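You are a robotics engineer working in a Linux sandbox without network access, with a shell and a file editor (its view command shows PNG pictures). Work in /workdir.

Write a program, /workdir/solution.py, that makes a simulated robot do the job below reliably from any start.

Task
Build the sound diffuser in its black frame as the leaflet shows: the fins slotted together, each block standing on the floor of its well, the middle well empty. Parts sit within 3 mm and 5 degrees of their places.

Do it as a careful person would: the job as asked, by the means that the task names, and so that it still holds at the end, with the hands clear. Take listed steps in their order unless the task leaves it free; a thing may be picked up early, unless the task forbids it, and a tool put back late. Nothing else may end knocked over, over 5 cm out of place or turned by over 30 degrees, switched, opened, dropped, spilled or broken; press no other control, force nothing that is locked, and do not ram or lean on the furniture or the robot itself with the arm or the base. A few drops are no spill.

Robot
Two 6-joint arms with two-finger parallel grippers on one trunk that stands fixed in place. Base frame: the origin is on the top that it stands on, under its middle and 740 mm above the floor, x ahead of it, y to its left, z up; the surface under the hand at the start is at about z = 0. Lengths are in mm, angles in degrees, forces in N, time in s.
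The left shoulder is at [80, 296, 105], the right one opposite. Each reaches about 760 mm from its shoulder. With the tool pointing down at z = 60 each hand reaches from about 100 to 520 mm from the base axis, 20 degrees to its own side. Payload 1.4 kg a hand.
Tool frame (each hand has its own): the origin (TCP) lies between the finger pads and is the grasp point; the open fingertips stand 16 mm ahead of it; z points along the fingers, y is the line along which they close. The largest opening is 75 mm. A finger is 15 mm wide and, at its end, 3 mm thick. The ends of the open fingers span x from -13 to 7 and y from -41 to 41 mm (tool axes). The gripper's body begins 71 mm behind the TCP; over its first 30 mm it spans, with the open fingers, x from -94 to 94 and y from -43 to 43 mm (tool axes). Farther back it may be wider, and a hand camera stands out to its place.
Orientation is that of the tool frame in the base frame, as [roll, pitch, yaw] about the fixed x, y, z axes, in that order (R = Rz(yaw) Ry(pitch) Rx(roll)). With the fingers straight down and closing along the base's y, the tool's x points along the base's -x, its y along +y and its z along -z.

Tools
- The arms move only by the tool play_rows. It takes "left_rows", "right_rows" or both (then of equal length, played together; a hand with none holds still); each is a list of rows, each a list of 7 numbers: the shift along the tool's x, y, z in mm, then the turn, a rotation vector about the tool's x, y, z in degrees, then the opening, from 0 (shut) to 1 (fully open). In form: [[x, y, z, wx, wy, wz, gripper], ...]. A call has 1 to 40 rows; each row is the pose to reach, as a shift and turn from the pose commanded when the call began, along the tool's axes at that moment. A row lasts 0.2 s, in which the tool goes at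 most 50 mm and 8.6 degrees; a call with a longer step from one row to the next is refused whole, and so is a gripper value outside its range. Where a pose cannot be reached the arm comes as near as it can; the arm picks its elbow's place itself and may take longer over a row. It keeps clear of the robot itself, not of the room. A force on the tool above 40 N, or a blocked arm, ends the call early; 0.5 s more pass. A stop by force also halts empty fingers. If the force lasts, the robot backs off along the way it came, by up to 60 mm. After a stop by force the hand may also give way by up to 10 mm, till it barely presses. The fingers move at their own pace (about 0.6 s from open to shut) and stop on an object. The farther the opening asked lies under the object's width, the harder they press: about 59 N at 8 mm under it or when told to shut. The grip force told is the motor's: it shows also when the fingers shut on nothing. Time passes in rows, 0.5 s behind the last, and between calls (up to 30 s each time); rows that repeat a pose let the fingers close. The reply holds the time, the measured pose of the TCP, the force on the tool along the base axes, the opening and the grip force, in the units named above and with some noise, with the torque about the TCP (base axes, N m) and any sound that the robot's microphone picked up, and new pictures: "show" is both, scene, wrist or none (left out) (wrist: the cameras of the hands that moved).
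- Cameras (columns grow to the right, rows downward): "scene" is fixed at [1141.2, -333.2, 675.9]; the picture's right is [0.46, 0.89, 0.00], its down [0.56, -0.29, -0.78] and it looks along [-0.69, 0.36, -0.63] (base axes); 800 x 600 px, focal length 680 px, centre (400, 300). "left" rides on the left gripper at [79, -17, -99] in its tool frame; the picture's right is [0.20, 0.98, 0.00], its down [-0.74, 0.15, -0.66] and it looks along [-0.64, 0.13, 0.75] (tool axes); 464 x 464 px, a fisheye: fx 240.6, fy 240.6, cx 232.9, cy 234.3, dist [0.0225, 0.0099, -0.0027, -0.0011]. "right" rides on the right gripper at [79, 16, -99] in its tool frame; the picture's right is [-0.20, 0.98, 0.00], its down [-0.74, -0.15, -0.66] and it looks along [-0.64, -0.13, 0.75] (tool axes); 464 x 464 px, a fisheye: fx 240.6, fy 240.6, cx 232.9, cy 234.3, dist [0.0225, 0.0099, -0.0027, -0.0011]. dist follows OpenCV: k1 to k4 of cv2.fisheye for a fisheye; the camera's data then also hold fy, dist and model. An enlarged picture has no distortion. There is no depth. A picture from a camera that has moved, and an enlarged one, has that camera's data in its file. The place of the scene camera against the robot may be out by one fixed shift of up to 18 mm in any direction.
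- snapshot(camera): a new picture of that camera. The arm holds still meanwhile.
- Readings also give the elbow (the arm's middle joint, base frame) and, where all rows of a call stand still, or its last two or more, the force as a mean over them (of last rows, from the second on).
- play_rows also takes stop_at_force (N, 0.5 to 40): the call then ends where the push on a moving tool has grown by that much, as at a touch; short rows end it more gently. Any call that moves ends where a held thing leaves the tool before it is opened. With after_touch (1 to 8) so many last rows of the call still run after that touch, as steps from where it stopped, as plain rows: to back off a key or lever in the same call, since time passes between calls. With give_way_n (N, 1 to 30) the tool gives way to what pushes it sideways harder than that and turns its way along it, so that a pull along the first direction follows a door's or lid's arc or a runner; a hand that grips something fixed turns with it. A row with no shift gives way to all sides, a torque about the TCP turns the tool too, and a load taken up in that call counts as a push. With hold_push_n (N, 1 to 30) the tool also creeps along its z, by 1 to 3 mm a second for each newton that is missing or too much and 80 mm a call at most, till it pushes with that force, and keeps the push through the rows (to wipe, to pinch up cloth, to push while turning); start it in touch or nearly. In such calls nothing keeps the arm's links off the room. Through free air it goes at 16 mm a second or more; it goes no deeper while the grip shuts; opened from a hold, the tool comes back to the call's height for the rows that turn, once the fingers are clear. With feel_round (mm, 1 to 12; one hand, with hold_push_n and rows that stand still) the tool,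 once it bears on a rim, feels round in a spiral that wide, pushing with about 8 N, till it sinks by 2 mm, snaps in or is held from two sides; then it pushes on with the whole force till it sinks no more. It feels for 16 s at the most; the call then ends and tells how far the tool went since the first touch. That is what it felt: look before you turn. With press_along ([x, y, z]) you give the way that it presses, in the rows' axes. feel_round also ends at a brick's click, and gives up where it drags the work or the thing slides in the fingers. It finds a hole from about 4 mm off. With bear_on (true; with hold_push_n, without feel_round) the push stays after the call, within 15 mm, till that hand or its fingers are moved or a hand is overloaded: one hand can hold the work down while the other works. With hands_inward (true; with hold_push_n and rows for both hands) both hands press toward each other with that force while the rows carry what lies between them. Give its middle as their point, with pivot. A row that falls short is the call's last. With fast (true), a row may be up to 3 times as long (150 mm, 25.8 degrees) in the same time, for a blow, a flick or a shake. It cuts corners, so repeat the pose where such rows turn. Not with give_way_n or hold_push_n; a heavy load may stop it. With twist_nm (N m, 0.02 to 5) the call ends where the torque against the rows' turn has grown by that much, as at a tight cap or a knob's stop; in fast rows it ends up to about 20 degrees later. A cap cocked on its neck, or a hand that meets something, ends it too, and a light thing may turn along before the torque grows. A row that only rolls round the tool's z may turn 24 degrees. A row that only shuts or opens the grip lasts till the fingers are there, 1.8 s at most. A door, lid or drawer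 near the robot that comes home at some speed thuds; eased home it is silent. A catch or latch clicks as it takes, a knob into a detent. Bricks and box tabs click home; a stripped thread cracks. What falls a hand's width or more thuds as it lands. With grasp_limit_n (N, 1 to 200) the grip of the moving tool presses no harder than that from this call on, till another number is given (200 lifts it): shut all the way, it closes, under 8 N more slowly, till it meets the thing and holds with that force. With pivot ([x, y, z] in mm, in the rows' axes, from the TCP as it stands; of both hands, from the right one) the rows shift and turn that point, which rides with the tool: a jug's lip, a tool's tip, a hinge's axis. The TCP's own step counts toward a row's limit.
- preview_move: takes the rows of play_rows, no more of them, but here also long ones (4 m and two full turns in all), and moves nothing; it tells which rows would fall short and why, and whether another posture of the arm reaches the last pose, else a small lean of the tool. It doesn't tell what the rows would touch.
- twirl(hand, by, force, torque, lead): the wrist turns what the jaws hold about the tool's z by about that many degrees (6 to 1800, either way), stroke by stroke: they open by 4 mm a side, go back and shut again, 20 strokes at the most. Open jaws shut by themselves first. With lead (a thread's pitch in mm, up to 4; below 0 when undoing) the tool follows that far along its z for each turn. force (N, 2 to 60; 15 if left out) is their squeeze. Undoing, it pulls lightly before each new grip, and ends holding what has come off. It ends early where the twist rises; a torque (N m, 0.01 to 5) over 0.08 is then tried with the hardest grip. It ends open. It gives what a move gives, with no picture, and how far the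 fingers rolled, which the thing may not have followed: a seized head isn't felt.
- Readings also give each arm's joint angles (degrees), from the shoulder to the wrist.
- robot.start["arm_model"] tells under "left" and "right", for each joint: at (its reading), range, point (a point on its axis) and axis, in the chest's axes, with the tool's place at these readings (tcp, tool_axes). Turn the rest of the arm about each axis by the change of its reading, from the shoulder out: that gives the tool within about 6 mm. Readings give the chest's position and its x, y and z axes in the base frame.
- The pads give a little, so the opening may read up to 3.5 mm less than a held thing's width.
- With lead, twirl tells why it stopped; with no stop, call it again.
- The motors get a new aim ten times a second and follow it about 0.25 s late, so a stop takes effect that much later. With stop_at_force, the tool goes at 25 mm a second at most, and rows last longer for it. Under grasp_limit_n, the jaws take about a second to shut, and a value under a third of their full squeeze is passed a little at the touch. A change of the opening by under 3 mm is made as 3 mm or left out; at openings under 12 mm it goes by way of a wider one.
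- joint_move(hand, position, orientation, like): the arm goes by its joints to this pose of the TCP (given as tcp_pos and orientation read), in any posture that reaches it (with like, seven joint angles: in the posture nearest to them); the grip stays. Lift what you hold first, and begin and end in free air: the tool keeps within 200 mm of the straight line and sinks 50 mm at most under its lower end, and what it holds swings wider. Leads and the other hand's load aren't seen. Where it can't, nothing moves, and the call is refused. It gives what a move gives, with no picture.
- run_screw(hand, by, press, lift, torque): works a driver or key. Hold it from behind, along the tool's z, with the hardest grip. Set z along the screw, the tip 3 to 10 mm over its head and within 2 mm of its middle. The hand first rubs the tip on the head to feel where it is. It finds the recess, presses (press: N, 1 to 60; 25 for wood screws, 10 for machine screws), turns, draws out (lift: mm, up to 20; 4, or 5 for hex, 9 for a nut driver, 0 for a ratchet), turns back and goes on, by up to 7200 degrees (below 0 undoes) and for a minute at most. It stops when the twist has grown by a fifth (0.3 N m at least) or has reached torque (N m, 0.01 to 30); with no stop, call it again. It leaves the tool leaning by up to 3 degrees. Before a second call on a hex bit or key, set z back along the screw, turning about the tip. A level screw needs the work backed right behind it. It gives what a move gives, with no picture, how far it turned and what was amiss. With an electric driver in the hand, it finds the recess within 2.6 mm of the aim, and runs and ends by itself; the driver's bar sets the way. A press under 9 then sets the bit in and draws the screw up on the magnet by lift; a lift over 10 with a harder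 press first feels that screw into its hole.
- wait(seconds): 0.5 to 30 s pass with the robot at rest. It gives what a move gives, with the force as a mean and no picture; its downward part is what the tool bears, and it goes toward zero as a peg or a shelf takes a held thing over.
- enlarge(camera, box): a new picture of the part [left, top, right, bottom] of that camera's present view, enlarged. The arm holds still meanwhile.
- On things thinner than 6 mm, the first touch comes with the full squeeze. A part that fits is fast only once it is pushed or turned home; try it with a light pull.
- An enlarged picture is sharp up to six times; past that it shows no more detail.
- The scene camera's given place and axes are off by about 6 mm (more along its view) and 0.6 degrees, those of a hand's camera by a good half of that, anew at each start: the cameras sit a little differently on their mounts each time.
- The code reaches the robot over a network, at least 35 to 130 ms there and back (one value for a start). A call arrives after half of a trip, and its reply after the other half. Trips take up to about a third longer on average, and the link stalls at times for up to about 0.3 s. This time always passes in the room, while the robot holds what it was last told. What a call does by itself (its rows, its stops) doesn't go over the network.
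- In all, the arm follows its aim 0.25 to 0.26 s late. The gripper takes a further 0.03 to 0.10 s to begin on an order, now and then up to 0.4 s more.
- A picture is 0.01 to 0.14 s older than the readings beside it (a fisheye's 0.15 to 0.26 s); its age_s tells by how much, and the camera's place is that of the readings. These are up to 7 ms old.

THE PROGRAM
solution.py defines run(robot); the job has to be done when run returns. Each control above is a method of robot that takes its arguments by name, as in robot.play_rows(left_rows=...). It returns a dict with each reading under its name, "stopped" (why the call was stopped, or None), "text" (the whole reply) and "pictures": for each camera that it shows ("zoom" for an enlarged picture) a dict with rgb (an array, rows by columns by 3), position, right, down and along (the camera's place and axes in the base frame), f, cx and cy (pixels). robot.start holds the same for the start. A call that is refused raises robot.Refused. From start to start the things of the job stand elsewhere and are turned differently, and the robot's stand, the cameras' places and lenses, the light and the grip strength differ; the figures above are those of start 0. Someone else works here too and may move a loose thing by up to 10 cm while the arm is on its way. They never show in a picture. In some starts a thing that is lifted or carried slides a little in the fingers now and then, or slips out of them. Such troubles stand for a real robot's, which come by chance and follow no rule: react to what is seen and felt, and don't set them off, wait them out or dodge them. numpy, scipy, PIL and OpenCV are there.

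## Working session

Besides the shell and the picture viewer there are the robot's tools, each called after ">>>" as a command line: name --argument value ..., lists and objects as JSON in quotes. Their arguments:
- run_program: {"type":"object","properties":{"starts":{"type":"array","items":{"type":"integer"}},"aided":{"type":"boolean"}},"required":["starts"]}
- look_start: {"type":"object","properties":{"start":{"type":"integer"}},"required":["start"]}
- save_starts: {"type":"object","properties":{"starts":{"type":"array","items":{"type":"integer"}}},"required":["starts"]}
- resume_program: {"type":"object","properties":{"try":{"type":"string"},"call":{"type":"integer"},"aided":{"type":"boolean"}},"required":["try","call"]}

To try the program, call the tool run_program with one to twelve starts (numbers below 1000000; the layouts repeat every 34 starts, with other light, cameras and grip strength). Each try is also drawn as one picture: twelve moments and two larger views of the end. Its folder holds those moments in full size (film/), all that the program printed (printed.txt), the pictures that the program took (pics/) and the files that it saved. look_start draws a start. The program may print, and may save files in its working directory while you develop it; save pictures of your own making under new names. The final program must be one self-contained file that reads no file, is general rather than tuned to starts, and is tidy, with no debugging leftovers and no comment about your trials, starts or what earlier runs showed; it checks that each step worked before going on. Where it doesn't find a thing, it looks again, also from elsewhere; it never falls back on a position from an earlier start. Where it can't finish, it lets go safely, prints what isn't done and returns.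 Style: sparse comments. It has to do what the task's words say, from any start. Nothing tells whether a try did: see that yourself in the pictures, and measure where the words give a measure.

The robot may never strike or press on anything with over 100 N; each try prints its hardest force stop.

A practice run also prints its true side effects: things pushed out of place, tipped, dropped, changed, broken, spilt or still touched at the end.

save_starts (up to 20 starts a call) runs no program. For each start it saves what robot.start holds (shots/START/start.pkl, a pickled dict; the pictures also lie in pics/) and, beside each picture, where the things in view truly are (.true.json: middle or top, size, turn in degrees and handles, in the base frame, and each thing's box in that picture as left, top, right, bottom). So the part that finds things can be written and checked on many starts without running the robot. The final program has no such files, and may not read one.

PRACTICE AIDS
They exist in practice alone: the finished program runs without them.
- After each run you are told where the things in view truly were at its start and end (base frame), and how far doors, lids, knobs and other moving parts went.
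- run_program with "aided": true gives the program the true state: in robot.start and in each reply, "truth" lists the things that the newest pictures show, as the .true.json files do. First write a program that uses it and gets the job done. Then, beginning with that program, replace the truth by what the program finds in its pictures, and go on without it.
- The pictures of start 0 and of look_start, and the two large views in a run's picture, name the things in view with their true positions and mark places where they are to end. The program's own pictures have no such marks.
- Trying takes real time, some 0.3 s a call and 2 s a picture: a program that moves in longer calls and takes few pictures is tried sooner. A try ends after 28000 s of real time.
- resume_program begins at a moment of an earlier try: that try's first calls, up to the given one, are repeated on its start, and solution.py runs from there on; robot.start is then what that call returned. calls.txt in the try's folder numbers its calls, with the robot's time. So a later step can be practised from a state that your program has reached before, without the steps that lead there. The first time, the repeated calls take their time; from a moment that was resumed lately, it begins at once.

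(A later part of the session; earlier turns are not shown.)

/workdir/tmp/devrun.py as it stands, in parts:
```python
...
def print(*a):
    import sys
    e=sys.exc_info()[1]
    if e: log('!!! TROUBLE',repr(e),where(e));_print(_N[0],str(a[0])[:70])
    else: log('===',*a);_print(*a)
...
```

>>> run_program --starts '[121,122,124,125,126,127,128,129,130,131,132,134]'

```text
start 121: the program ran to its end; ended at 780 s after 378 calls; force stops 0; side effects: none; picture: runs/038_start121/film.png
truly, at the start (base frame, mm): diffuser frame middle [504.0, -17.0, 18.0], turned 11.0 degrees; long fin middle [760.0, 37.0, 22.0], turned 0.0 degrees; long fin middle [760.0, 75.0, 22.0], turned 0.0 degrees; short fin middle [760.0, -115.0, 22.0], turned 0.0 degrees; short fin middle [760.0, -77.0, 22.0], turned 0.0 degrees; short fin middle [760.0, -39.0, 22.0], turned 0.0 degrees; short fin middle [760.0, -1.0, 22.0], turned 0.0 degrees; maple diffuser block middle [340.0, -141.0, 25.0], turned -12.0 degrees; maple diffuser block middle [254.0, -92.0, 25.0], turned 12.0 degrees; maple diffuser block middle [154.0, -85.0, 25.0], turned 37.0 degrees; maple diffuser block middle [338.0, -63.0, 25.0], turned 12.0 degrees; bamboo diffuser block middle [267.0, -164.0, 34.0], turned -10.0 degrees; bamboo diffuser block middle [272.0, -22.0, 34.0], turned -10.0 degrees; bamboo diffuser block middle [84.0, -72.0, 34.0], turned -23.0 degrees; padauk diffuser block middle [337.0, 14.0, 43.0], turned 3.0 degrees; padauk diffuser block middle [259.0, 38.0, 43.0], turned 7.0 degrees
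truly, at the end (base frame, mm): diffuser frame middle [507.0, -25.0, 18.0], turned -4.0 degrees; long fin middle [509.0, -5.0, 35.0], turned -4.0 degrees; long fin middle [506.0, -46.0, 35.0], turned -4.0 degrees; short fin middle [569.0, -30.0, 35.0], turned 85.0 degrees; short fin middle [528.0, -27.0, 35.0], turned 86.0 degrees; short fin middle [487.0, -24.0, 35.0], turned 86.0 degrees; short fin middle [446.0, -21.0, 35.0], turned 86.0 degrees; maple diffuser block middle [469.0, 18.0, 43.0], turned -4.0 degrees; maple diffuser block middle [545.0, -69.0, 43.0], turned -4.0 degrees; maple diffuser block middle [589.0, -32.0, 43.0], turned -4.0 degrees; maple diffuser block middle [463.0, -63.0, 43.0], turned -4.0 degrees; bamboo diffuser block middle [504.0, -66.0, 52.0], turned -4.0 degrees; bamboo diffuser block middle [426.0, -20.0, 52.0], turned -94.0 degrees; bamboo diffuser block middle [551.0, 13.0, 52.0], turned -95.0 degrees; padauk diffuser block middle [428.0, 21.0, 61.0], turned -4.0 degrees; padauk diffuser block middle [548.0, -29.0, 61.0], turned -94.0 degrees
The diffuser is built.

start 122: the program ran to its end; ended at 928 s after 448 calls; force stops 0; side effects: none; picture: runs/038_start122/film.png
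truly, at the start (base frame, mm): diffuser frame middle [502.0, -65.0, 18.0], turned -7.0 degrees; long fin middle [760.0, 37.0, 22.0], turned 0.0 degrees; long fin middle [760.0, 75.0, 22.0], turned 0.0 degrees; short fin middle [760.0, -115.0, 22.0], turned 0.0 degrees; short fin middle [760.0, -77.0, 22.0], turned 0.0 degrees; short fin middle [760.0, -39.0, 22.0], turned 0.0 degrees; short fin middle [760.0, -1.0, 22.0], turned 0.0 degrees; maple diffuser block middle [417.0, -214.0, 25.0], turned -2.0 degrees; maple diffuser block middle [276.0, -229.0, 25.0], turned -27.0 degrees; maple diffuser block middle [186.0, -147.0, 25.0], turned -15.0 degrees; maple diffuser block middle [325.0, -21.0, 25.0], turned 19.0 degrees; bamboo diffuser block middle [259.0, -51.0, 34.0], turned -4.0 degrees; bamboo diffuser block middle [188.0, -53.0, 34.0], turned 7.0 degrees; bamboo diffuser block middle [114.0, -121.0, 34.0], turned 26.0 degrees; padauk diffuser block middle [362.0, 61.0, 43.0], turned 8.0 degrees; padauk diffuser block middle [256.0, 51.0, 43.0], turned -19.0 degrees
truly, at the end (base frame, mm): diffuser frame middle [513.0, -82.0, 18.0], turned -12.0 degrees; long fin middle [517.0, -62.0, 35.0], turned -12.0 degrees; long fin middle [509.0, -102.0, 35.0], turned -12.0 degrees; short fin middle [573.0, -95.0, 35.0], turned 78.0 degrees; short fin middle [532.0, -86.0, 35.0], turned 78.0 degrees; short fin middle [493.0, -78.0, 35.0], turned 78.0 degrees; short fin middle [453.0, -70.0, 35.0], turned 78.0 degrees; maple diffuser block middle [481.0, -33.0, 43.0], turned -11.0 degrees; maple diffuser block middle [544.0, -131.0, 43.0], turned -102.0 degrees; maple diffuser block middle [593.0, -99.0, 43.0], turned -12.0 degrees; maple diffuser block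 middle [464.0, -114.0, 43.0], turned -12.0 degrees; bamboo diffuser block middle [432.0, -66.0, 52.0], turned -102.0 degrees; bamboo diffuser block middle [504.0, -122.0, 52.0], turned -102.0 degrees; bamboo diffuser block middle [561.0, -50.0, 52.0], turned -102.0 degrees; padauk diffuser block middle [441.0, -26.0, 61.0], turned -102.0 degrees; padauk diffuser block middle [552.0, -91.0, 61.0], turned -102.0 degrees
196 Setback: a fin does not go in
The diffuser is built.

start 124: the program ran to its end; ended at 851 s after 394 calls; force stops 0; side effects: none; picture: runs/038_start124/film.png
truly, at the start (base frame, mm): diffuser frame middle [503.0, -37.0, 18.0], turned 11.0 degrees; long fin middle [760.0, 37.0, 22.0], turned 0.0 degrees; long fin middle [760.0, 75.0, 22.0], turned 0.0 degrees; short fin middle [760.0, -115.0, 22.0], turned 0.0 degrees; short fin middle [760.0, -77.0, 22.0], turned 0.0 degrees; short fin middle [760.0, -39.0, 22.0], turned 0.0 degrees; short fin middle [760.0, -1.0, 22.0], turned 0.0 degrees; maple diffuser block middle [339.0, -171.0, 25.0], turned 7.0 degrees; maple diffuser block middle [250.0, -160.0, 25.0], turned -2.0 degrees; maple diffuser block middle [173.0, -121.0, 25.0], turned -30.0 degrees; maple diffuser block middle [315.0, -108.0, 25.0], turned 17.0 degrees; bamboo diffuser block middle [265.0, -50.0, 34.0], turned 9.0 degrees; bamboo diffuser block middle [184.0, -53.0, 34.0], turned -22.0 degrees; bamboo diffuser block middle [96.0, -23.0, 34.0], turned 23.0 degrees; padauk diffuser block middle [324.0, 48.0, 43.0], turned -3.0 degrees; padauk diffuser block middle [256.0, 27.0, 43.0], turned 9.0 degrees
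truly, at the end (base frame, mm): diffuser frame middle [507.0, -46.0, 18.0], turned -4.0 degrees; long fin middle [508.0, -26.0, 35.0], turned -4.0 degrees; long fin middle [505.0, -67.0, 35.0], turned -4.0 degrees; short fin middle [568.0, -51.0, 35.0], turned 85.0 degrees; short fin middle [527.0, -48.0, 35.0], turned 86.0 degrees; short fin middle [486.0, -45.0, 35.0], turned 86.0 degrees; short fin middle [446.0, -42.0, 35.0], turned 86.0 degrees; maple diffuser block middle [469.0, -3.0, 43.0], turned -4.0 degrees; maple diffuser block middle [544.0, -91.0, 43.0], turned -4.0 degrees; maple diffuser block middle [589.0, -53.0, 43.0], turned 176.0 degrees; maple diffuser block middle [463.0, -85.0, 43.0], turned -4.0 degrees; bamboo diffuser block middle [425.0, -41.0, 52.0], turned -4.0 degrees; bamboo diffuser block middle [551.0, -9.0, 52.0], turned -95.0 degrees; bamboo diffuser block middle [504.0, -88.0, 52.0], turned -4.0 degrees; padauk diffuser block middle [428.0, 0.0, 61.0], turned -94.0 degrees; padauk diffuser block middle [592.0, -12.0, 61.0], turned -94.0 degrees
197 Setback: a maple part is not where it was
The diffuser is built.

start 125: the program ran to its end; ended at 1329 s after 604 calls; force stops 0; side effects: none; picture: runs/038_start125/film.png
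truly, at the start (base frame, mm): diffuser frame middle [497.0, -11.0, 18.0], turned 1.0 degrees; long fin middle [760.0, 37.0, 22.0], turned 0.0 degrees; long fin middle [760.0, 75.0, 22.0], turned 0.0 degrees; short fin middle [760.0, -115.0, 22.0], turned 0.0 degrees; short fin middle [760.0, -77.0, 22.0], turned 0.0 degrees; short fin middle [760.0, -39.0, 22.0], turned 0.0 degrees; short fin middle [760.0, -1.0, 22.0], turned 0.0 degrees; maple diffuser block middle [334.0, -209.0, 25.0], turned 8.0 degrees; maple diffuser block middle [393.0, -204.0, 25.0], turned 26.0 degrees; maple diffuser block middle [250.0, -159.0, 25.0], turned 15.0 degrees; maple diffuser block middle [335.0, -113.0, 25.0], turned 0.0 degrees; bamboo diffuser block middle [395.0, -126.0, 34.0], turned 22.0 degrees; bamboo diffuser block middle [209.0, -37.0, 34.0], turned -20.0 degrees; bamboo diffuser block middle [91.0, -40.0, 34.0], turned 22.0 degrees; padauk diffuser block middle [283.0, -48.0, 43.0], turned 106.0 degrees; padauk diffuser block middle [241.0, 61.0, 43.0], turned 2.0 degrees
truly, at the end (base frame, mm): diffuser frame middle [513.0, -25.0, 18.0], turned -6.0 degrees; long fin middle [515.0, -5.0, 35.0], turned -6.0 degrees; long fin middle [511.0, -45.0, 35.0], turned -6.0 degrees; short fin middle [574.0, -32.0, 35.0], turned 83.0 degrees; short fin middle [533.0, -27.0, 35.0], turned 84.0 degrees; short fin middle [492.0, -23.0, 35.0], turned 84.0 degrees; short fin middle [452.0, -18.0, 35.0], turned 84.0 degrees; maple diffuser block middle [476.0, 20.0, 43.0], turned -6.0 degrees; maple diffuser block middle [594.0, -34.0, 43.0], turned -97.0 degrees; maple diffuser block middle [548.0, -70.0, 43.0], turned -6.0 degrees; maple diffuser block middle [468.0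, -61.0, 43.0], turned -6.0 degrees; bamboo diffuser block middle [431.0, -16.0, 52.0], turned -6.0 degrees; bamboo diffuser block middle [508.0, -66.0, 52.0], turned -96.0 degrees; bamboo diffuser block middle [558.0, 12.0, 52.0], turned -97.0 degrees; padauk diffuser block middle [599.0, 6.0, 61.0], turned 83.0 degrees; padauk diffuser block middle [436.0, 24.0, 61.0], turned -6.0 degrees
112 Setback: a fin does not go in
432 Setback: a walnut block does not go in
471 Setback: a walnut block does not go in
510 Setback: a walnut block does not go in
The diffuser is built.

start 126: the program ran to its end; ended at 1006 s after 469 calls; force stops 0; side effects: none; picture: runs/038_start126/film.png
truly, at the start (base frame, mm): diffuser frame middle [501.0, -98.0, 18.0], turned 7.0 degrees; long fin middle [760.0, 37.0, 22.0], turned 0.0 degrees; long fin middle [760.0, 75.0, 22.0], turned 0.0 degrees; short fin middle [760.0, -115.0, 22.0], turned 0.0 degrees; short fin middle [760.0, -77.0, 22.0], turned 0.0 degrees; short fin middle [760.0, -39.0, 22.0], turned 0.0 degrees; short fin middle [760.0, -1.0, 22.0], turned 0.0 degrees; maple diffuser block middle [339.0, -171.0, 25.0], turned -22.0 degrees; maple diffuser block middle [265.0, -233.0, 25.0], turned -28.0 degrees; maple diffuser block middle [274.0, -121.0, 25.0], turned 38.0 degrees; maple diffuser block middle [336.0, -51.0, 25.0], turned 2.0 degrees; bamboo diffuser block middle [270.0, -44.0, 34.0], turned 16.0 degrees; bamboo diffuser block middle [195.0, -51.0, 34.0], turned -6.0 degrees; bamboo diffuser block middle [109.0, -35.0, 34.0], turned -11.0 degrees; padauk diffuser block middle [417.0, 73.0, 43.0], turned -22.0 degrees; padauk diffuser block middle [273.0, 24.0, 43.0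], turned 0.0 degrees
truly, at the end (base frame, mm): diffuser frame middle [502.0, -109.0, 18.0], turned -5.0 degrees; long fin middle [504.0, -89.0, 35.0], turned -5.0 degrees; long fin middle [500.0, -129.0, 35.0], turned -5.0 degrees; short fin middle [563.0, -115.0, 35.0], turned 84.0 degrees; short fin middle [522.0, -111.0, 35.0], turned 84.0 degrees; maple diffuser block middle [465.0, -65.0, 43.0], turned -95.0 degrees; maple diffuser block middle [584.0, -117.0, 43.0], turned -95.0 degrees; maple diffuser block middle [538.0, -154.0, 43.0], turned -5.0 degrees; maple diffuser block middle [458.0, -146.0, 43.0], turned -5.0 degrees; bamboo diffuser block middle [421.0, -102.0, 52.0], turned -5.0 degrees; bamboo diffuser block middle [498.0, -150.0, 52.0], turned -95.0 degrees; bamboo diffuser block middle [547.0, -72.0, 52.0], turned -96.0 degrees; padauk diffuser block middle [425.0, -61.0, 61.0], turned -95.0 degrees; padauk diffuser block middle [543.0, -113.0, 61.0], turned -95.0 degrees; padauk diffuser block middle [588.0, -77.0, 61.0], turned -96.0 degrees; walnut diffuser block middle [461.0, -106.0, 70.0], turned -95.0 degrees
177 Setback: a fin does not go in
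The diffuser is built.

start 127: the program ran to its end; ended at 817 s after 383 calls; force stops 0; side effects: none; picture: runs/038_start127/film.png
truly, at the start (base frame, mm): diffuser frame middle [510.0, -97.0, 18.0], turned 21.0 degrees; long fin middle [760.0, 37.0, 22.0], turned 0.0 degrees; long fin middle [760.0, 75.0, 22.0], turned 0.0 degrees; short fin middle [760.0, -115.0, 22.0], turned 0.0 degrees; short fin middle [760.0, -77.0, 22.0], turned 0.0 degrees; short fin middle [760.0, -39.0, 22.0], turned 0.0 degrees; short fin middle [760.0, -1.0, 22.0], turned 0.0 degrees; maple diffuser block middle [313.0, -183.0, 25.0], turned 26.0 degrees; maple diffuser block middle [290.0, -109.0, 25.0], turned -7.0 degrees; maple diffuser block middle [207.0, -196.0, 25.0], turned 16.0 degrees; maple diffuser block middle [343.0, -54.0, 25.0], turned 9.0 degrees; bamboo diffuser block middle [272.0, -41.0, 34.0], turned -24.0 degrees; bamboo diffuser block middle [169.0, 42.0, 34.0], turned -12.0 degrees; bamboo diffuser block middle [189.0, -45.0, 34.0], turned 21.0 degrees; padauk diffuser block middle [336.0, 22.0, 43.0], turned 4.0 degrees; padauk diffuser block middle [254.0, 92.0, 43.0], turned 20.0 degrees
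truly, at the end (base frame, mm): diffuser frame middle [498.0, -107.0, 18.0], turned -4.0 degrees; long fin middle [499.0, -86.0, 35.0], turned -4.0 degrees; long fin middle [497.0, -127.0, 35.0], turned -3.0 degrees; short fin middle [559.0, -111.0, 35.0], turned 86.0 degrees; short fin middle [518.0, -108.0, 35.0], turned 86.0 degrees; short fin middle [478.0, -106.0, 35.0], turned 87.0 degrees; short fin middle [437.0, -103.0, 35.0], turned 87.0 degrees; maple diffuser block middle [536.0, -150.0, 43.0], turned -4.0 degrees; maple diffuser block middle [459.0, -63.0, 43.0], turned -93.0 degrees; maple diffuser block middle [580.0, -112.0, 43.0], turned -94.0 degrees; maple diffuser block middle [455.0, -145.0, 43.0], turned -3.0 degrees; bamboo diffuser block middle [495.0, -148.0, 52.0], turned -93.0 degrees; bamboo diffuser block middle [416.0, -102.0, 52.0], turned -93.0 degrees; bamboo diffuser block middle [541.0, -68.0, 52.0], turned -4.0 degrees; padauk diffuser block middle [539.0, -110.0, 61.0], turned -94.0 degrees; padauk diffuser block middle [418.0, -61.0, 61.0], turned -93.0 degrees
The diffuser is built.

start 128: the program ran to its end; ended at 846 s after 394 calls; force stops 0; side effects: none; picture: runs/038_start128/film.png
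truly, at the start (base frame, mm): diffuser frame middle [511.0, -12.0, 18.0], turned -3.0 degrees; long fin middle [760.0, 37.0, 22.0], turned 0.0 degrees; long fin middle [760.0, 75.0, 22.0], turned 0.0 degrees; short fin middle [760.0, -115.0, 22.0], turned 0.0 degrees; short fin middle [760.0, -77.0, 22.0], turned 0.0 degrees; short fin middle [760.0, -39.0, 22.0], turned 0.0 degrees; short fin middle [760.0, -1.0, 22.0], turned 0.0 degrees; maple diffuser block middle [337.0, -122.0, 25.0], turned -34.0 degrees; maple diffuser block middle [250.0, -194.0, 25.0], turned 9.0 degrees; maple diffuser block middle [184.0, -157.0, 25.0], turned 25.0 degrees; maple diffuser block middle [429.0, -136.0, 25.0], turned -23.0 degrees; bamboo diffuser block middle [259.0, -40.0, 34.0], turned 13.0 degrees; bamboo diffuser block middle [179.0, -47.0, 34.0], turned 4.0 degrees; bamboo diffuser block middle [83.0, -136.0, 34.0], turned 13.0 degrees; padauk diffuser block middle [337.0, 47.0, 43.0], turned 17.0 degrees; padauk diffuser block middle [257.0, 28.0, 43.0], turned -13.0 degrees
truly, at the end (base frame, mm): diffuser frame middle [519.0, -17.0, 18.0], turned -8.0 degrees; long fin middle [522.0, 3.0, 35.0], turned -8.0 degrees; long fin middle [516.0, -37.0, 35.0], turned -8.0 degrees; short fin middle [580.0, -26.0, 35.0], turned 82.0 degrees; short fin middle [539.0, -20.0, 35.0], turned 82.0 degrees; short fin middle [499.0, -14.0, 35.0], turned 82.0 degrees; short fin middle [458.0, -9.0, 35.0], turned 82.0 degrees; maple diffuser block middle [484.0, 29.0, 43.0], turned -97.0 degrees; maple diffuser block middle [553.0, -63.0, 43.0], turned -8.0 degrees; maple diffuser block middle [600.0, -28.0, 43.0], turned -98.0 degrees; maple diffuser block middle [473.0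, -52.0, 43.0], turned -98.0 degrees; bamboo diffuser block middle [438.0, -6.0, 52.0], turned -8.0 degrees; bamboo diffuser block middle [513.0, -58.0, 52.0], turned -98.0 degrees; bamboo diffuser block middle [565.0, 18.0, 52.0], turned -8.0 degrees; padauk diffuser block middle [443.0, 34.0, 61.0], turned -98.0 degrees; padauk diffuser block middle [559.0, -23.0, 61.0], turned -98.0 degrees
The diffuser is built.

start 129: the program ran to its end; ended at 802 s after 384 calls; force stops 0; side effects: none; picture: runs/038_start129/film.png
truly, at the start (base frame, mm): diffuser frame middle [503.0, -92.0, 18.0], turned -6.0 degrees; long fin middle [760.0, 37.0, 22.0], turned 0.0 degrees; long fin middle [760.0, 75.0, 22.0], turned 0.0 degrees; short fin middle [760.0, -115.0, 22.0], turned 0.0 degrees; short fin middle [760.0, -77.0, 22.0], turned 0.0 degrees; short fin middle [760.0, -39.0, 22.0], turned 0.0 degrees; short fin middle [760.0, -1.0, 22.0], turned 0.0 degrees; maple diffuser block middle [328.0, -103.0, 25.0], turned -2.0 degrees; maple diffuser block middle [333.0, -204.0, 25.0], turned 21.0 degrees; maple diffuser block middle [248.0, -110.0, 25.0], turned 2.0 degrees; maple diffuser block middle [323.0, -33.0, 25.0], turned 13.0 degrees; bamboo diffuser block middle [245.0, -167.0, 34.0], turned 7.0 degrees; bamboo diffuser block middle [258.0, -23.0, 34.0], turned -38.0 degrees; bamboo diffuser block middle [111.0, -111.0, 34.0], turned -27.0 degrees; padauk diffuser block middle [338.0, 26.0, 43.0], turned -4.0 degrees; padauk diffuser block middle [259.0, 52.0, 43.0], turned -34.0 degrees
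truly, at the end (base frame, mm): diffuser frame middle [505.0, -104.0, 18.0], turned -10.0 degrees; long fin middle [509.0, -84.0, 35.0], turned -10.0 degrees; long fin middle [502.0, -125.0, 35.0], turned -10.0 degrees; short fin middle [566.0, -115.0, 35.0], turned 80.0 degrees; short fin middle [525.0, -108.0, 35.0], turned 80.0 degrees; short fin middle [485.0, -101.0, 35.0], turned 80.0 degrees; short fin middle [445.0, -94.0, 35.0], turned 80.0 degrees; maple diffuser block middle [472.0, -57.0, 43.0], turned -10.0 degrees; maple diffuser block middle [538.0, -152.0, 43.0], turned -10.0 degrees; maple diffuser block middle [586.0, -119.0, 43.0], turned -100.0 degrees; maple diffuser block middle [458.0, -138.0, 43.0], turned -100.0 degrees; bamboo diffuser block middle [498.0, -145.0, 52.0], turned -10.0 degrees; bamboo diffuser block middle [425.0, -91.0, 52.0], turned -100.0 degrees; bamboo diffuser block middle [552.0, -71.0, 52.0], turned -100.0 degrees; padauk diffuser block middle [432.0, -50.0, 61.0], turned -100.0 degrees; padauk diffuser block middle [545.0, -112.0, 61.0], turned -100.0 degrees
The diffuser is built.

start 130: the program ran to its end; ended at 892 s after 420 calls; force stops 0; side effects: none; picture: runs/038_start130/film.png
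truly, at the start (base frame, mm): diffuser frame middle [499.0, -29.0, 18.0], turned 8.0 degrees; long fin middle [760.0, 37.0, 22.0], turned 0.0 degrees; long fin middle [760.0, 75.0, 22.0], turned 0.0 degrees; short fin middle [760.0, -115.0, 22.0], turned 0.0 degrees; short fin middle [760.0, -77.0, 22.0], turned 0.0 degrees; short fin middle [760.0, -39.0, 22.0], turned 0.0 degrees; short fin middle [760.0, -1.0, 22.0], turned 0.0 degrees; maple diffuser block middle [412.0, -238.0, 25.0], turned -22.0 degrees; maple diffuser block middle [284.0, -195.0, 25.0], turned 30.0 degrees; maple diffuser block middle [233.0, -127.0, 25.0], turned -6.0 degrees; maple diffuser block middle [331.0, -41.0, 25.0], turned 10.0 degrees; bamboo diffuser block middle [275.0, -37.0, 34.0], turned 5.0 degrees; bamboo diffuser block middle [221.0, -45.0, 34.0], turned 1.0 degrees; bamboo diffuser block middle [135.0, -102.0, 34.0], turned -17.0 degrees; padauk diffuser block middle [322.0, 38.0, 43.0], turned -7.0 degrees; padauk diffuser block middle [263.0, 49.0, 43.0], turned 5.0 degrees
truly, at the end (base frame, mm): diffuser frame middle [511.0, -44.0, 18.0], turned -7.0 degrees; long fin middle [513.0, -24.0, 35.0], turned -7.0 degrees; long fin middle [509.0, -65.0, 35.0], turned -7.0 degrees; short fin middle [572.0, -52.0, 35.0], turned 83.0 degrees; short fin middle [531.0, -47.0, 35.0], turned 83.0 degrees; short fin middle [491.0, -42.0, 35.0], turned 84.0 degrees; short fin middle [450.0, -38.0, 35.0], turned 84.0 degrees; maple diffuser block middle [466.0, -81.0, 43.0], turned -7.0 degrees; maple diffuser block middle [547.0, -90.0, 43.0], turned -7.0 degrees; maple diffuser block middle [592.0, -54.0, 43.0], turned -97.0 degrees; maple diffuser block middle [475.0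, 1.0, 43.0], turned -6.0 degrees; bamboo diffuser block middle [429.0, -35.0, 52.0], turned -97.0 degrees; bamboo diffuser block middle [506.0, -85.0, 52.0], turned -7.0 degrees; bamboo diffuser block middle [556.0, -9.0, 52.0], turned -97.0 degrees; padauk diffuser block middle [434.0, 5.0, 61.0], turned -97.0 degrees; padauk diffuser block middle [552.0, -50.0, 61.0], turned -7.0 degrees
186 Setback: the frame is not where it was
The diffuser is built.

start 131: the program ran to its end; ended at 903 s after 429 calls; force stops 0; side effects: none; picture: runs/038_start131/film.png
truly, at the start (base frame, mm): diffuser frame middle [495.0, -22.0, 18.0], turned -16.0 degrees; long fin middle [760.0, 37.0, 22.0], turned 0.0 degrees; long fin middle [760.0, 75.0, 22.0], turned 0.0 degrees; short fin middle [760.0, -115.0, 22.0], turned 0.0 degrees; short fin middle [760.0, -77.0, 22.0], turned 0.0 degrees; short fin middle [760.0, -39.0, 22.0], turned 0.0 degrees; short fin middle [760.0, -1.0, 22.0], turned 0.0 degrees; maple diffuser block middle [456.0, -211.0, 25.0], turned -11.0 degrees; maple diffuser block middle [351.0, -190.0, 25.0], turned -19.0 degrees; maple diffuser block middle [172.0, -40.0, 25.0], turned -1.0 degrees; maple diffuser block middle [299.0, -108.0, 25.0], turned 23.0 degrees; bamboo diffuser block middle [258.0, -46.0, 34.0], turned 1.0 degrees; bamboo diffuser block middle [281.0, -174.0, 34.0], turned -17.0 degrees; bamboo diffuser block middle [76.0, -64.0, 34.0], turned 1.0 degrees; padauk diffuser block middle [325.0, 14.0, 43.0], turned 10.0 degrees; padauk diffuser block middle [269.0, 18.0, 43.0], turned 5.0 degrees
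truly, at the end (base frame, mm): diffuser frame middle [534.0, -45.0, 18.0], turned -21.0 degrees; long fin middle [541.0, -26.0, 35.0], turned -21.0 degrees; long fin middle [526.0, -65.0, 35.0], turned -21.0 degrees; short fin middle [591.0, -67.0, 35.0], turned 69.0 degrees; short fin middle [553.0, -53.0, 35.0], turned 69.0 degrees; short fin middle [514.0, -38.0, 35.0], turned 69.0 degrees; short fin middle [476.0, -23.0, 35.0], turned 69.0 degrees; maple diffuser block middle [481.0, -69.0, 43.0], turned -21.0 degrees; maple diffuser block middle [610.0, -75.0, 43.0], turned 69.0 degrees; maple diffuser block middle [557.0, -98.0, 43.0], turned -111.0 degrees; maple diffuser block middle [510.0, 7.0, 43.0], turned -20.0 degrees; bamboo diffuser block middle [457.0, -16.0, 52.0], turned -111.0 degrees; bamboo diffuser block middle [519.0, -84.0, 52.0], turned -111.0 degrees; bamboo diffuser block middle [587.0, -22.0, 52.0], turned -111.0 degrees; padauk diffuser block middle [472.0, 22.0, 61.0], turned -21.0 degrees; padauk diffuser block middle [572.0, -60.0, 61.0], turned -21.0 degrees
281 Setback: stopped in row 1 (right hand): the held thing left the tool; 
418 Setback: the frame is not where it was
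The diffuser is built.

start 132: the program ran to its end; ended at 867 s after 404 calls; force stops 0; side effects: none; picture: runs/038_start132/film.png
truly, at the start (base frame, mm): diffuser frame middle [508.0, -58.0, 18.0], turned -5.0 degrees; long fin middle [760.0, 37.0, 22.0], turned 0.0 degrees; long fin middle [760.0, 75.0, 22.0], turned 0.0 degrees; short fin middle [760.0, -115.0, 22.0], turned 0.0 degrees; short fin middle [760.0, -77.0, 22.0], turned 0.0 degrees; short fin middle [760.0, -39.0, 22.0], turned 0.0 degrees; short fin middle [760.0, -1.0, 22.0], turned 0.0 degrees; maple diffuser block middle [340.0, -194.0, 25.0], turned 19.0 degrees; maple diffuser block middle [294.0, -122.0, 25.0], turned -8.0 degrees; maple diffuser block middle [172.0, -86.0, 25.0], turned -27.0 degrees; maple diffuser block middle [333.0, -46.0, 25.0], turned 24.0 degrees; bamboo diffuser block middle [266.0, -35.0, 34.0], turned -3.0 degrees; bamboo diffuser block middle [182.0, -9.0, 34.0], turned -8.0 degrees; bamboo diffuser block middle [100.0, -72.0, 34.0], turned -7.0 degrees; padauk diffuser block middle [320.0, 96.0, 43.0], turned 35.0 degrees; padauk diffuser block middle [255.0, 48.0, 43.0], turned -25.0 degrees
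truly, at the end (base frame, mm): diffuser frame middle [510.0, -69.0, 18.0], turned -9.0 degrees; long fin middle [513.0, -49.0, 35.0], turned -9.0 degrees; long fin middle [507.0, -90.0, 35.0], turned -9.0 degrees; short fin middle [571.0, -79.0, 35.0], turned 81.0 degrees; short fin middle [530.0, -73.0, 35.0], turned 81.0 degrees; short fin middle [489.0, -66.0, 35.0], turned 81.0 degrees; short fin middle [449.0, -60.0, 35.0], turned 81.0 degrees; maple diffuser block middle [476.0, -23.0, 43.0], turned -8.0 degrees; maple diffuser block middle [544.0, -117.0, 43.0], turned -99.0 degrees; maple diffuser block middle [591.0, -82.0, 43.0], turned -9.0 degrees; maple diffuser block middle [463.0, -104.0, 43.0], turned -9.0 degrees; bamboo diffuser block middle [429.0, -57.0, 52.0], turned -99.0 degrees; bamboo diffuser block middle [504.0, -110.0, 52.0], turned -99.0 degrees; bamboo diffuser block middle [556.0, -35.0, 52.0], turned -99.0 degrees; padauk diffuser block middle [435.0, -17.0, 61.0], turned -9.0 degrees; padauk diffuser block middle [550.0, -76.0, 61.0], turned -99.0 degrees
164 Setback: a maple part is not where it was
The diffuser is built.

start 134: the program ran to its end; ended at 1047 s after 504 calls; force stops 0; side effects: none; picture: runs/038_start134/film.png
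truly, at the start (base frame, mm): diffuser frame middle [518.0, -51.0, 18.0], turned -2.0 degrees; long fin middle [760.0, 37.0, 22.0], turned 0.0 degrees; long fin middle [760.0, 75.0, 22.0], turned 0.0 degrees; short fin middle [760.0, -115.0, 22.0], turned 0.0 degrees; short fin middle [760.0, -77.0, 22.0], turned 0.0 degrees; short fin middle [760.0, -39.0, 22.0], turned 0.0 degrees; short fin middle [760.0, -1.0, 22.0], turned 0.0 degrees; maple diffuser block middle [355.0, -117.0, 25.0], turned 29.0 degrees; maple diffuser block middle [341.0, -198.0, 25.0], turned 14.0 degrees; maple diffuser block middle [265.0, -147.0, 25.0], turned -6.0 degrees; maple diffuser block middle [314.0, -51.0, 25.0], turned 7.0 degrees; bamboo diffuser block middle [251.0, -26.0, 34.0], turned -9.0 degrees; bamboo diffuser block middle [194.0, -43.0, 34.0], turned -4.0 degrees; bamboo diffuser block middle [101.0, -129.0, 34.0], turned 0.0 degrees; padauk diffuser block middle [339.0, 20.0, 43.0], turned 11.0 degrees; padauk diffuser block middle [260.0, 76.0, 43.0], turned 7.0 degrees
truly, at the end (base frame, mm): diffuser frame middle [506.0, -62.0, 18.0], turned -5.0 degrees; long fin middle [508.0, -42.0, 35.0], turned -5.0 degrees; long fin middle [504.0, -83.0, 35.0], turned -5.0 degrees; short fin middle [567.0, -69.0, 35.0], turned 84.0 degrees; short fin middle [526.0, -65.0, 35.0], turned 84.0 degrees; short fin middle [486.0, -61.0, 35.0], turned 85.0 degrees; short fin middle [445.0, -57.0, 35.0], turned 85.0 degrees; maple diffuser block middle [587.0, -71.0, 43.0], turned -95.0 degrees; maple diffuser block middle [469.0, -18.0, 43.0], turned -5.0 degrees; maple diffuser block middle [542.0, -107.0, 43.0], turned -5.0 degrees; maple diffuser block middle [461.0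, -100.0, 43.0], turned -5.0 degrees; bamboo diffuser block middle [424.0, -55.0, 52.0], turned -95.0 degrees; bamboo diffuser block middle [502.0, -103.0, 52.0], turned -6.0 degrees; bamboo diffuser block middle [550.0, -26.0, 52.0], turned -6.0 degrees; padauk diffuser block middle [428.0, -14.0, 61.0], turned -95.0 degrees; padauk diffuser block middle [546.0, -67.0, 61.0], turned -6.0 degrees
383 Setback: a walnut block does not go in
422 Setback: a walnut block does not go in
The diffuser is built.
```

```bash
cd /workdir && ls runs/038_start121/film/ && python -c "
import cv2;print(cv2.imread('runs/038_start121/film.png').shape)
import glob
for f in sorted(glob.glob('runs/038_start121/film/*.png'))[-3:]: print(f,cv2.imread(f).shape)"
```

```text
00_0s.png
01_24s.png
02_68s.png
03_98s.png
04_142s.png
05_180s.png
06_256s.png
07_316s.png
08_449s.png
09_562s.png
10_736s.png
11_780s.png
(1000, 1280, 3)
runs/038_start121/film/09_562s.png (400, 640, 3)
runs/038_start121/film/10_736s.png (400, 640, 3)
runs/038_start121/film/11_780s.png (400, 640, 3)
```

View /workdir/runs/038_start125/film.png

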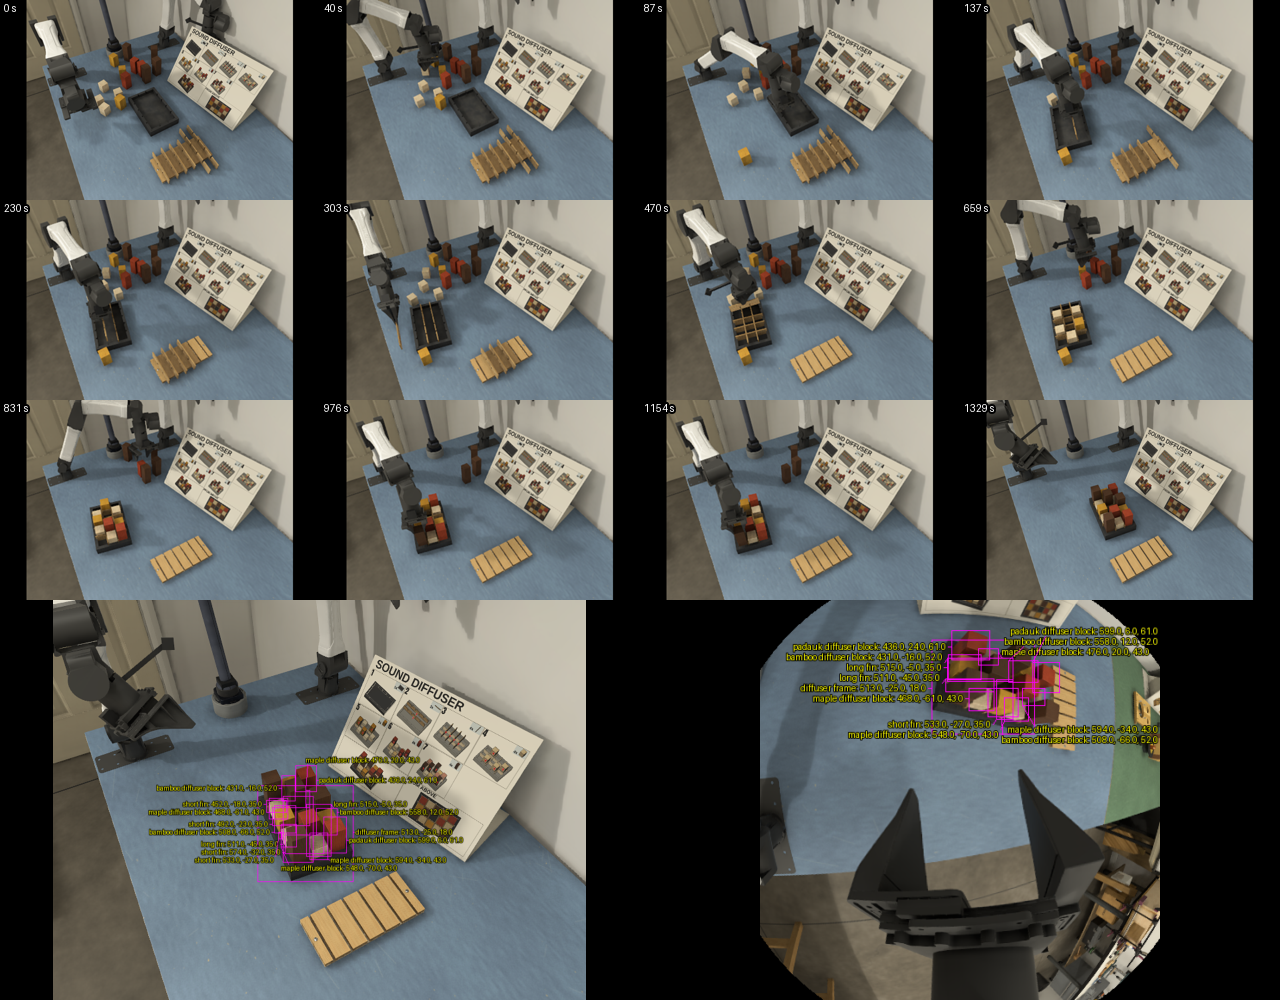

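```bash
cd /workdir && cat > tmp/ends.py <<'E'
"""ends.py RUN: crops of the last film frame of each start -> tmp/a.jpg"""
import sys,glob,cv2,numpy as np
ims=[]
for d in sorted(glob.glob(f'/workdir/runs/{sys.argv[1]}_start*')):
    im=cv2.imread(sorted(glob.glob(d+'/film/*.png'))[-1])
    c=cv2.resize((255*(im[140:300,245:425]/255.)**.65).astype(np.uint8),None,fx=2,fy=2,interpolation=cv2.INTER_CUBIC)
    cv2.putText(c,d.split('start')[-1],(5,20),0,.6,(0,255,255),2);ims.append(c)
while len(ims)%4: ims.append(0*ims[0])
cv2.imwrite('/workdir/tmp/a.jpg',np.vstack([np.hstack(ims[i:i+4]) for i in range(0,len(ims),4)]))
E
python tmp/ends.py 038
```

```text
(no output)
```

View /workdir/tmp/a.jpg

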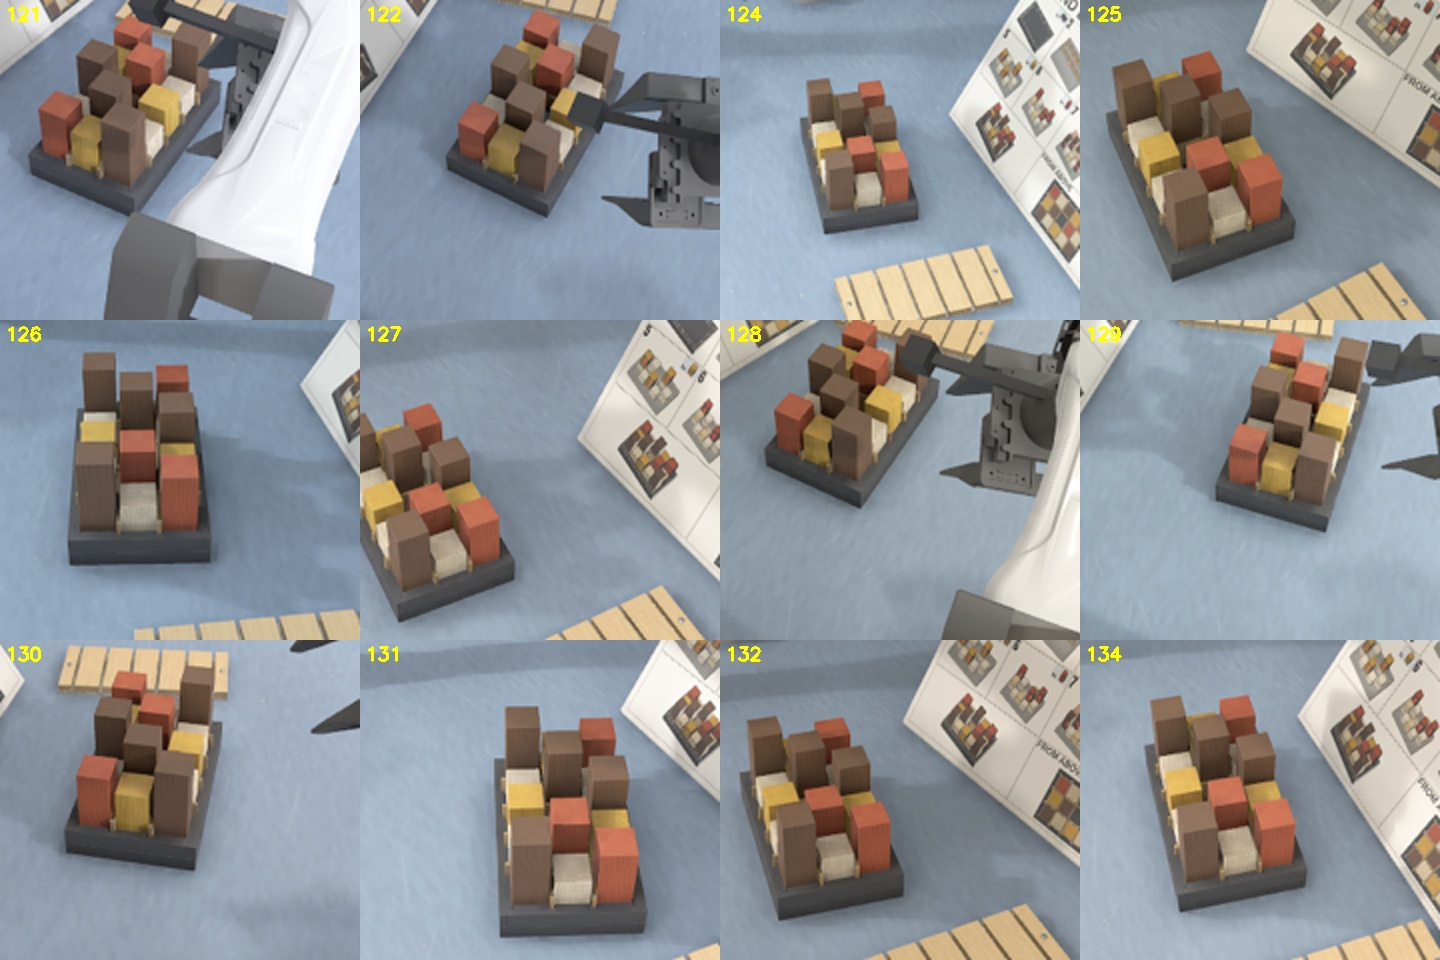

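```bash
cd /workdir && cp -r src tmp/src_run038 && for r in 125 134; do echo "--- $r"; awk '/=== fill_well walnut/{p=1} p' runs/038_start$r/log.txt | grep "=== fill_well\|REL\|!!!\|=== release" | cut -c1-90 | sed 's/  */ /g' | head -64 | awk '{printf "%s%s", $0, (/REL/ && ++k%3 ? " | " : "\n")}'; done
```

```text
--- 125
=== fill_well walnut [ 82. -41. 18.]
 REL [-1.52 -5.66 68.54] [-0.72 2.09 0.38] |  REL [ 1.84 -5.29 35.43] [-0.51 1.05 0.01] |  REL [ 0.77 0.89 25.18] [-0.21 1.16 -0.07]
 REL [ 0.63 -3.75 58.94] [0.03 1.23 0.13] |  REL [ 1.2 -4.28 44.03] [0.01 0.93 0.26] |  REL [16.98 -0.2 31.17] [-0.11 -2.16 1.02]
 REL [-1.34 -1.27 46.13] [-0. 1.79 0.49] |  REL [ 1.09 -3.11 36.12] [ 0. 1.46 -0.12] |  REL [ 3.06 -4.6 18.29] [-0.36 0.58 -1.78]
!!! TROUBLE Trouble('a walnut block does not go in') finish:1621 work:1595 g:1731 fill_wel
=== fill_well walnut [ 82. -41. 18.]
 REL [ 2.47 -4.31 68.84] [-0.61 1.96 0.46] |  REL [ 1.03 -4.31 35.06] [-0.35 1.37 0.1 ] |  REL [ 0.84 0.84 25.04] [-0.12 1.15 0.09]
 REL [ 0.1 -0.47 55.38] [-0.03 1.06 0.25] |  REL [ 1.47 -2.96 43.77] [0.03 0.93 0.28] |  REL [13.29 0.85 33.66] [-0.01 1.13 1.15]
 REL [-0.17 -4.04 54.98] [-0.24 1.33 0.18] |  REL [ 0.66 -3.84 38.45] [-0.15 1.17 0.31] |  REL [15.09 -0.96 37.12] [ 0.31 -1.32 -1.54]
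!!! TROUBLE Trouble('a walnut block does not go in') finish:1621 work:1595 g:1731 fill_wel
=== fill_well walnut [ 82. -41. 18.]
 REL [ 2.13 -4.17 71.26] [-0.49 1.99 0.38] |  REL [ 3.43 -4.34 36.48] [-0.27 0.76 0.05] |  REL [ 1.94 0.52 24.95] [-0.12 -0.01 -0.11]
 REL [-0.61 -0.46 44.92] [0.2 0.28 0.04] |  REL [ 0.17 -2. 36. ] [0. 1. 0.29] |  REL [ 3.5 0.56 24.79] [ 0.09 -2.56 1.5 ]
 REL [ 3.73 -0.56 60.98] [0.57 0.02 0.36] |  REL [ 1.26 -3.28 35.26] [ 0.06 0.51 -0.02] |  REL [ 9.63 -4.17 26.16] [-0.41 -4.59 -1.26]
!!! TROUBLE Trouble('a walnut block does not go in') finish:1621 work:1595 g:1731 fill_wel
=== fill_well walnut [ 82. -41. 18.]
 REL [ 2.16 -2.13 69.78] [-0.77 1.72 0.54] |  REL [ 1.33 -2.78 35.83] [-0.27 1.01 0.04] |  REL [ 1.04 0.61 24.81] [0.21 1.08 0.09]
 REL [ 1.07 -2.41 59.47] [0.14 1.16 0.21] |  REL [ 1.73 -3.97 43.6 ] [ 0.28 -0.26 0.05] |  REL [19.09 -0.51 29.79] [ 0.13 -4.02 0.88]
 REL [-4.95 0.37 47.62] [0.52 5.8 0.46] |  REL [ 1.99 -5.66 34.71] [-0.13 1.27 0.03] |  REL [-0.83 -0.18 -0.01] [-0. 0.4 -1.26]
=== release ('walnut', array([ 544.86, -257.95, 17.99])) [ 82. -41. 18.]
=== fill_well walnut [ 0. 41. 18.]
 REL [ 3.18 7.61 97.37] [ 1.87 -1.27 -0.14] |  REL [-2.07 2.55 38.29] [ 0.39 -6.07 -0.24] |  REL [0.26 0.04 0.05] [ 0.12 -0.11 0.53]
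=== release ('walnut', array([ 478.89, -163.17, 18.05])) [ 0. 41. 18.]
=== fill_well walnut [-41. 0. 18.]
 REL [ 2.49 2.04 92.45] [-0.19 -0.53 0.66] |  REL [-1.37 -1.25 43.59] [ 6.76 7.19 -0.06] |  REL [ 1.19 0.02 -0.03] [ 0.59 -0.77 -0.01]
=== release ('walnut', array([ 432.45, -196.52, 17.97])) [-41. 0. 18.]
=== fill_well walnut [-82. -41. 18.]
 REL [-8.4 -4.02 95.09] [-0.39 0.94 0.72] |  REL [-8.88 -4.67 38.38] [-0.08 0.65 0.21] |  REL [1.49 0.89 0.13] [ 0.14 -0.52 0.58]
=== release ('walnut', array([ 385.45, -229.21, 18.13])) [-82. -41. 18.]
--- 134
=== fill_well walnut [ 82. -41. 18.]
 REL [-0.2 -3.63 70.68] [ 0.32 1.65 -0.22] |  REL [ 1.12 -5.39 36.66] [ 0.07 1.15 -0.3 ] |  REL [ 1.52 0.42 17.94] [-0.53 0.16 -0.37]
 REL [ 0.62 -3.45 57.95] [-0.44 0.15 -0.07] |  REL [ 0.69 -4.26 41.26] [-0.05 0.35 0.05] |  REL [16.59 1.33 30.95] [ 0.28 -2.71 0.9 ]
 REL [-6.64 -2.6 49.37] [-0.07 8.21 0.62] |  REL [ 0.67 -5.55 37.86] [0.04 0.64 0.15] |  REL [ 9.66 1.03 24.91] [ 0. -4.32 -1.29]
!!! TROUBLE Trouble('a walnut block does not go in') finish:1621 work:1595 g:1731 fill_wel
=== fill_well walnut [ 82. -41. 18.]
 REL [ 2.75 -2.46 73.21] [ 0.25 1.18 -0.27] |  REL [ 1.13 -5.14 35.95] [-0.08 1.04 -0.07] |  REL [ 1.75 0.18 16. ] [0.11 0.34 0.06]
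 REL [ 0.89 -2.32 61.48] [ 0.2 1.21 -0.02] |  REL [ 1.4 -5.04 34.67] [-0.31 0.06 0.22] |  REL [17.96 1.74 31.5 ] [ 0.42 -2.58 1.14]
 REL [-2.69 -3.13 47.05] [-0.09 1.7 0.18] |  REL [ 0.11 -3.77 37.27] [-0.32 1.44 0.43] |  REL [ 1.52 -2.26 17.96] [-0.07 1.56 -1.43]
!!! TROUBLE Trouble('a walnut block does not go in') finish:1621 work:1595 g:1731 fill_wel
=== fill_well walnut [ 82. -41. 18.]
 REL [-0.39 -5.23 69.92] [-0.22 1.8 0.23] |  REL [ 1.9 -5.13 36.66] [-0.06 0.91 0.17] |  REL [0.65 0.95 0.14] [-0.07 -0.29 0.3 ]
=== release ('walnut', array([ 572.92, -269.56, 18.14])) [ 82. -41. 18.]
=== fill_well walnut [ 0. 41. 18.]
 REL [-6.77 3.39 95.27] [ 0.53 -0.61 0.59] |  REL [-2.14 2.55 40.86] [-0.05 -6.32 -0.14] |  REL [0.26 0.75 0.2 ] [ 0.02 -0.18 0.6 ]
=== release ('walnut', array([ 504.69, -175.72, 18.2 ])) [ 0. 41. 18.]
=== fill_well walnut [-41. 0. 18.]
 REL [-1.36 0.46 94.66] [-0.18 1.26 0.59] |  REL [-1.69 -0.21 45.24] [6.76 7.3 0.19] |  REL [0.91 0.02 0.15] [ 0.45 -0.29 -0.09]
=== release ('walnut', array([ 458.42, -210.52, 18.15])) [-41. 0. 18.]
=== fill_well walnut [-82. -41. 18.]
 REL [-6.64 -4.34 94.91] [-0.23 0.86 0.56] |  REL [-6.31 -6.21 42.59] [-0.07 0.52 -0.04] |  REL [2.76 0.57 0.05] [-0.12 -0.71 0.37]
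=== release ('walnut', array([ 413.56, -244.01, 18.05])) [-82. -41. 18.]
```

```bash
cd /workdir && awk '/=== fill_well walnut/{p=1} p' runs/038_start125/log.txt | head -62 | tail -50 | grep -v "look at" | cut -c1-130 | sed 's/  */ /g'
```

```text
 fit frame q0.62 n458 [ 0.74 -0.87 1.05] [ 0.13 -0.17 -0.09]
 fit frame? q0.62 n458 [ 0.73 -0.86 1.05] [ 0.14 -0.17 -0.1 ]
 fit walnut q0.74 n97 [-0.33 -0.56 0.77] [-0.33 0.5 0.37]
 fit walnut? q0.74 n97 [-0.33 -0.55 0.76] [-0.32 0.55 0.37]
 REL [-1.52 -5.66 68.54] [-0.72 2.09 0.38]
#416 t882 play_rows 6 F [6.9 0.8 1.9] gap 35.3 58.2 
 line to [ 542.62 -262.57 157.19] miss [-0.91 -0.19 -6.52] [-0.14 1.03 0.06]
 fit frame q0.58 n489 [-0.37 0.39 -0.1 ] [ 0.15 -0.11 0.11]
 fit frame? q0.59 n486 [-0.35 0.4 -0.12] [ 0.16 -0.12 0.11]
 fit walnut q0.70 n84 [-0.06 -0.23 0.02] [-0.16 0.05 0.06]
 fit walnut? q0.70 n84 [-0.13 -0.22 0.01] [-0.16 0.09 0.07]
 REL [ 1.84 -5.29 35.43] [-0.51 1.05 0.01]
#418 t890 play_rows 30 F [3. 0. 5.8] gap 35.3 58.5 
 line to [ 539.23 -257.85 107.18] miss [-0.07 0.81 6.65] [-0.15 -0.39 0.04]
 fit frame q0.54 n666 [-0.2 -0.19 -1.43] [0.2 0.01 0.11]
 fit frame? q0.54 n666 [-0.2 -0.19 -1.43] [0.2 0.01 0.12]
 fit walnut q0.62 n55 [-0.16 -0.01 0.03] [-0.05 -0.02 0.04]
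 fit walnut? q0.76 n49 [ 0.18 0.08 25.1 ] [ 0.29 1.56 -0.01]
 REL [ 0.77 0.89 25.18] [-0.21 1.16 -0.07]
#420 t893 play_rows 5 F [ 3.9 0.9 -1.1] gap 35.3 57.7 
 line to [ 540.13 -262.16 151.94] miss [-1.56 0.48 -2.39] [0.23 0.78 0.05]
 fit frame q0.56 n521 [-0.23 -0.1 1.07] [ 0.06 -0.01 -0.01]
 fit frame? q0.55 n533 [-0.23 -0.09 1.08] [ 0.07 -0.01 0.01]
 fit walnut q0.59 n90 [-1.35 0.23 0.46] [ 0.18 0.46 -0.05]
 fit walnut? q0.70 n96 [ 0.68 -0.32 -15.79] [-0.51 -2.04 -0.08]
 REL [ 0.63 -3.75 58.94] [0.03 1.23 0.13]
#422 t896 play_rows 4 F [7.7 0.8 4.7] gap 35.3 58.1 
 line to [ 540.53 -262.29 131.64] miss [-1.46 -0.18 2.07] [0.06 0.54 0.08]
 fit frame q0.58 n558 [ 0.23 -0.09 -0.19] [-0.01 -0.06 -0.07]
 fit frame? q0.58 n558 [ 0.23 -0.09 -0.18] [-0.01 -0.06 -0.08]
 fit walnut q0.71 n90 [-0.78 0.23 -0.22] [0.17 0.33 0.13]
 fit walnut? q0.70 n89 [-0.83 0.19 -0.26] [0.14 0.28 0.02]
 REL [ 1.2 -4.28 44.03] [0.01 0.93 0.26]
#424 t904 play_rows 32 F [-2.3 1.1 15.1] gap 35.3 57.4 
 line to [ 539.17 -256.74 79.77] miss [15.01 -2.35 47.18] [-1.09 -7.18 -0.06]
 fit frame q0.54 n486 [-0.95 1.94 -3.53] [0.21 0.16 0.23]
 fit frame? q0.54 n485 [-0.97 1.94 -3.51] [0.19 0.17 0.25]
 fit walnut q0.30 n89 [-0.17 0.21 -0.04] [ 0.1 -0.1 -0.05]
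 fit walnut? q0.72 n84 [ -9.8 1.39 -11.13] [ 0.79 5.21 -0.29]
 REL [16.98 -0.2 31.17] [-0.11 -2.16 1.02]
#426 t907 play_rows 6 F [-3.1 -0.3 -3.3] gap 35.3 57.8 
 line to [ 544.63 -262.02 161.62] miss [-2.12 1.62 -3.46] [0.13 0.32 0.41]
 fit frame q0.56 n462 [ 0.85 -1.62 2.61] [ 0.01 -0.1 -0.2 ]
 fit frame? q0.56 n462 [ 0.86 -1.61 2.6 ] [ 0.02 -0.1 -0.21]
```

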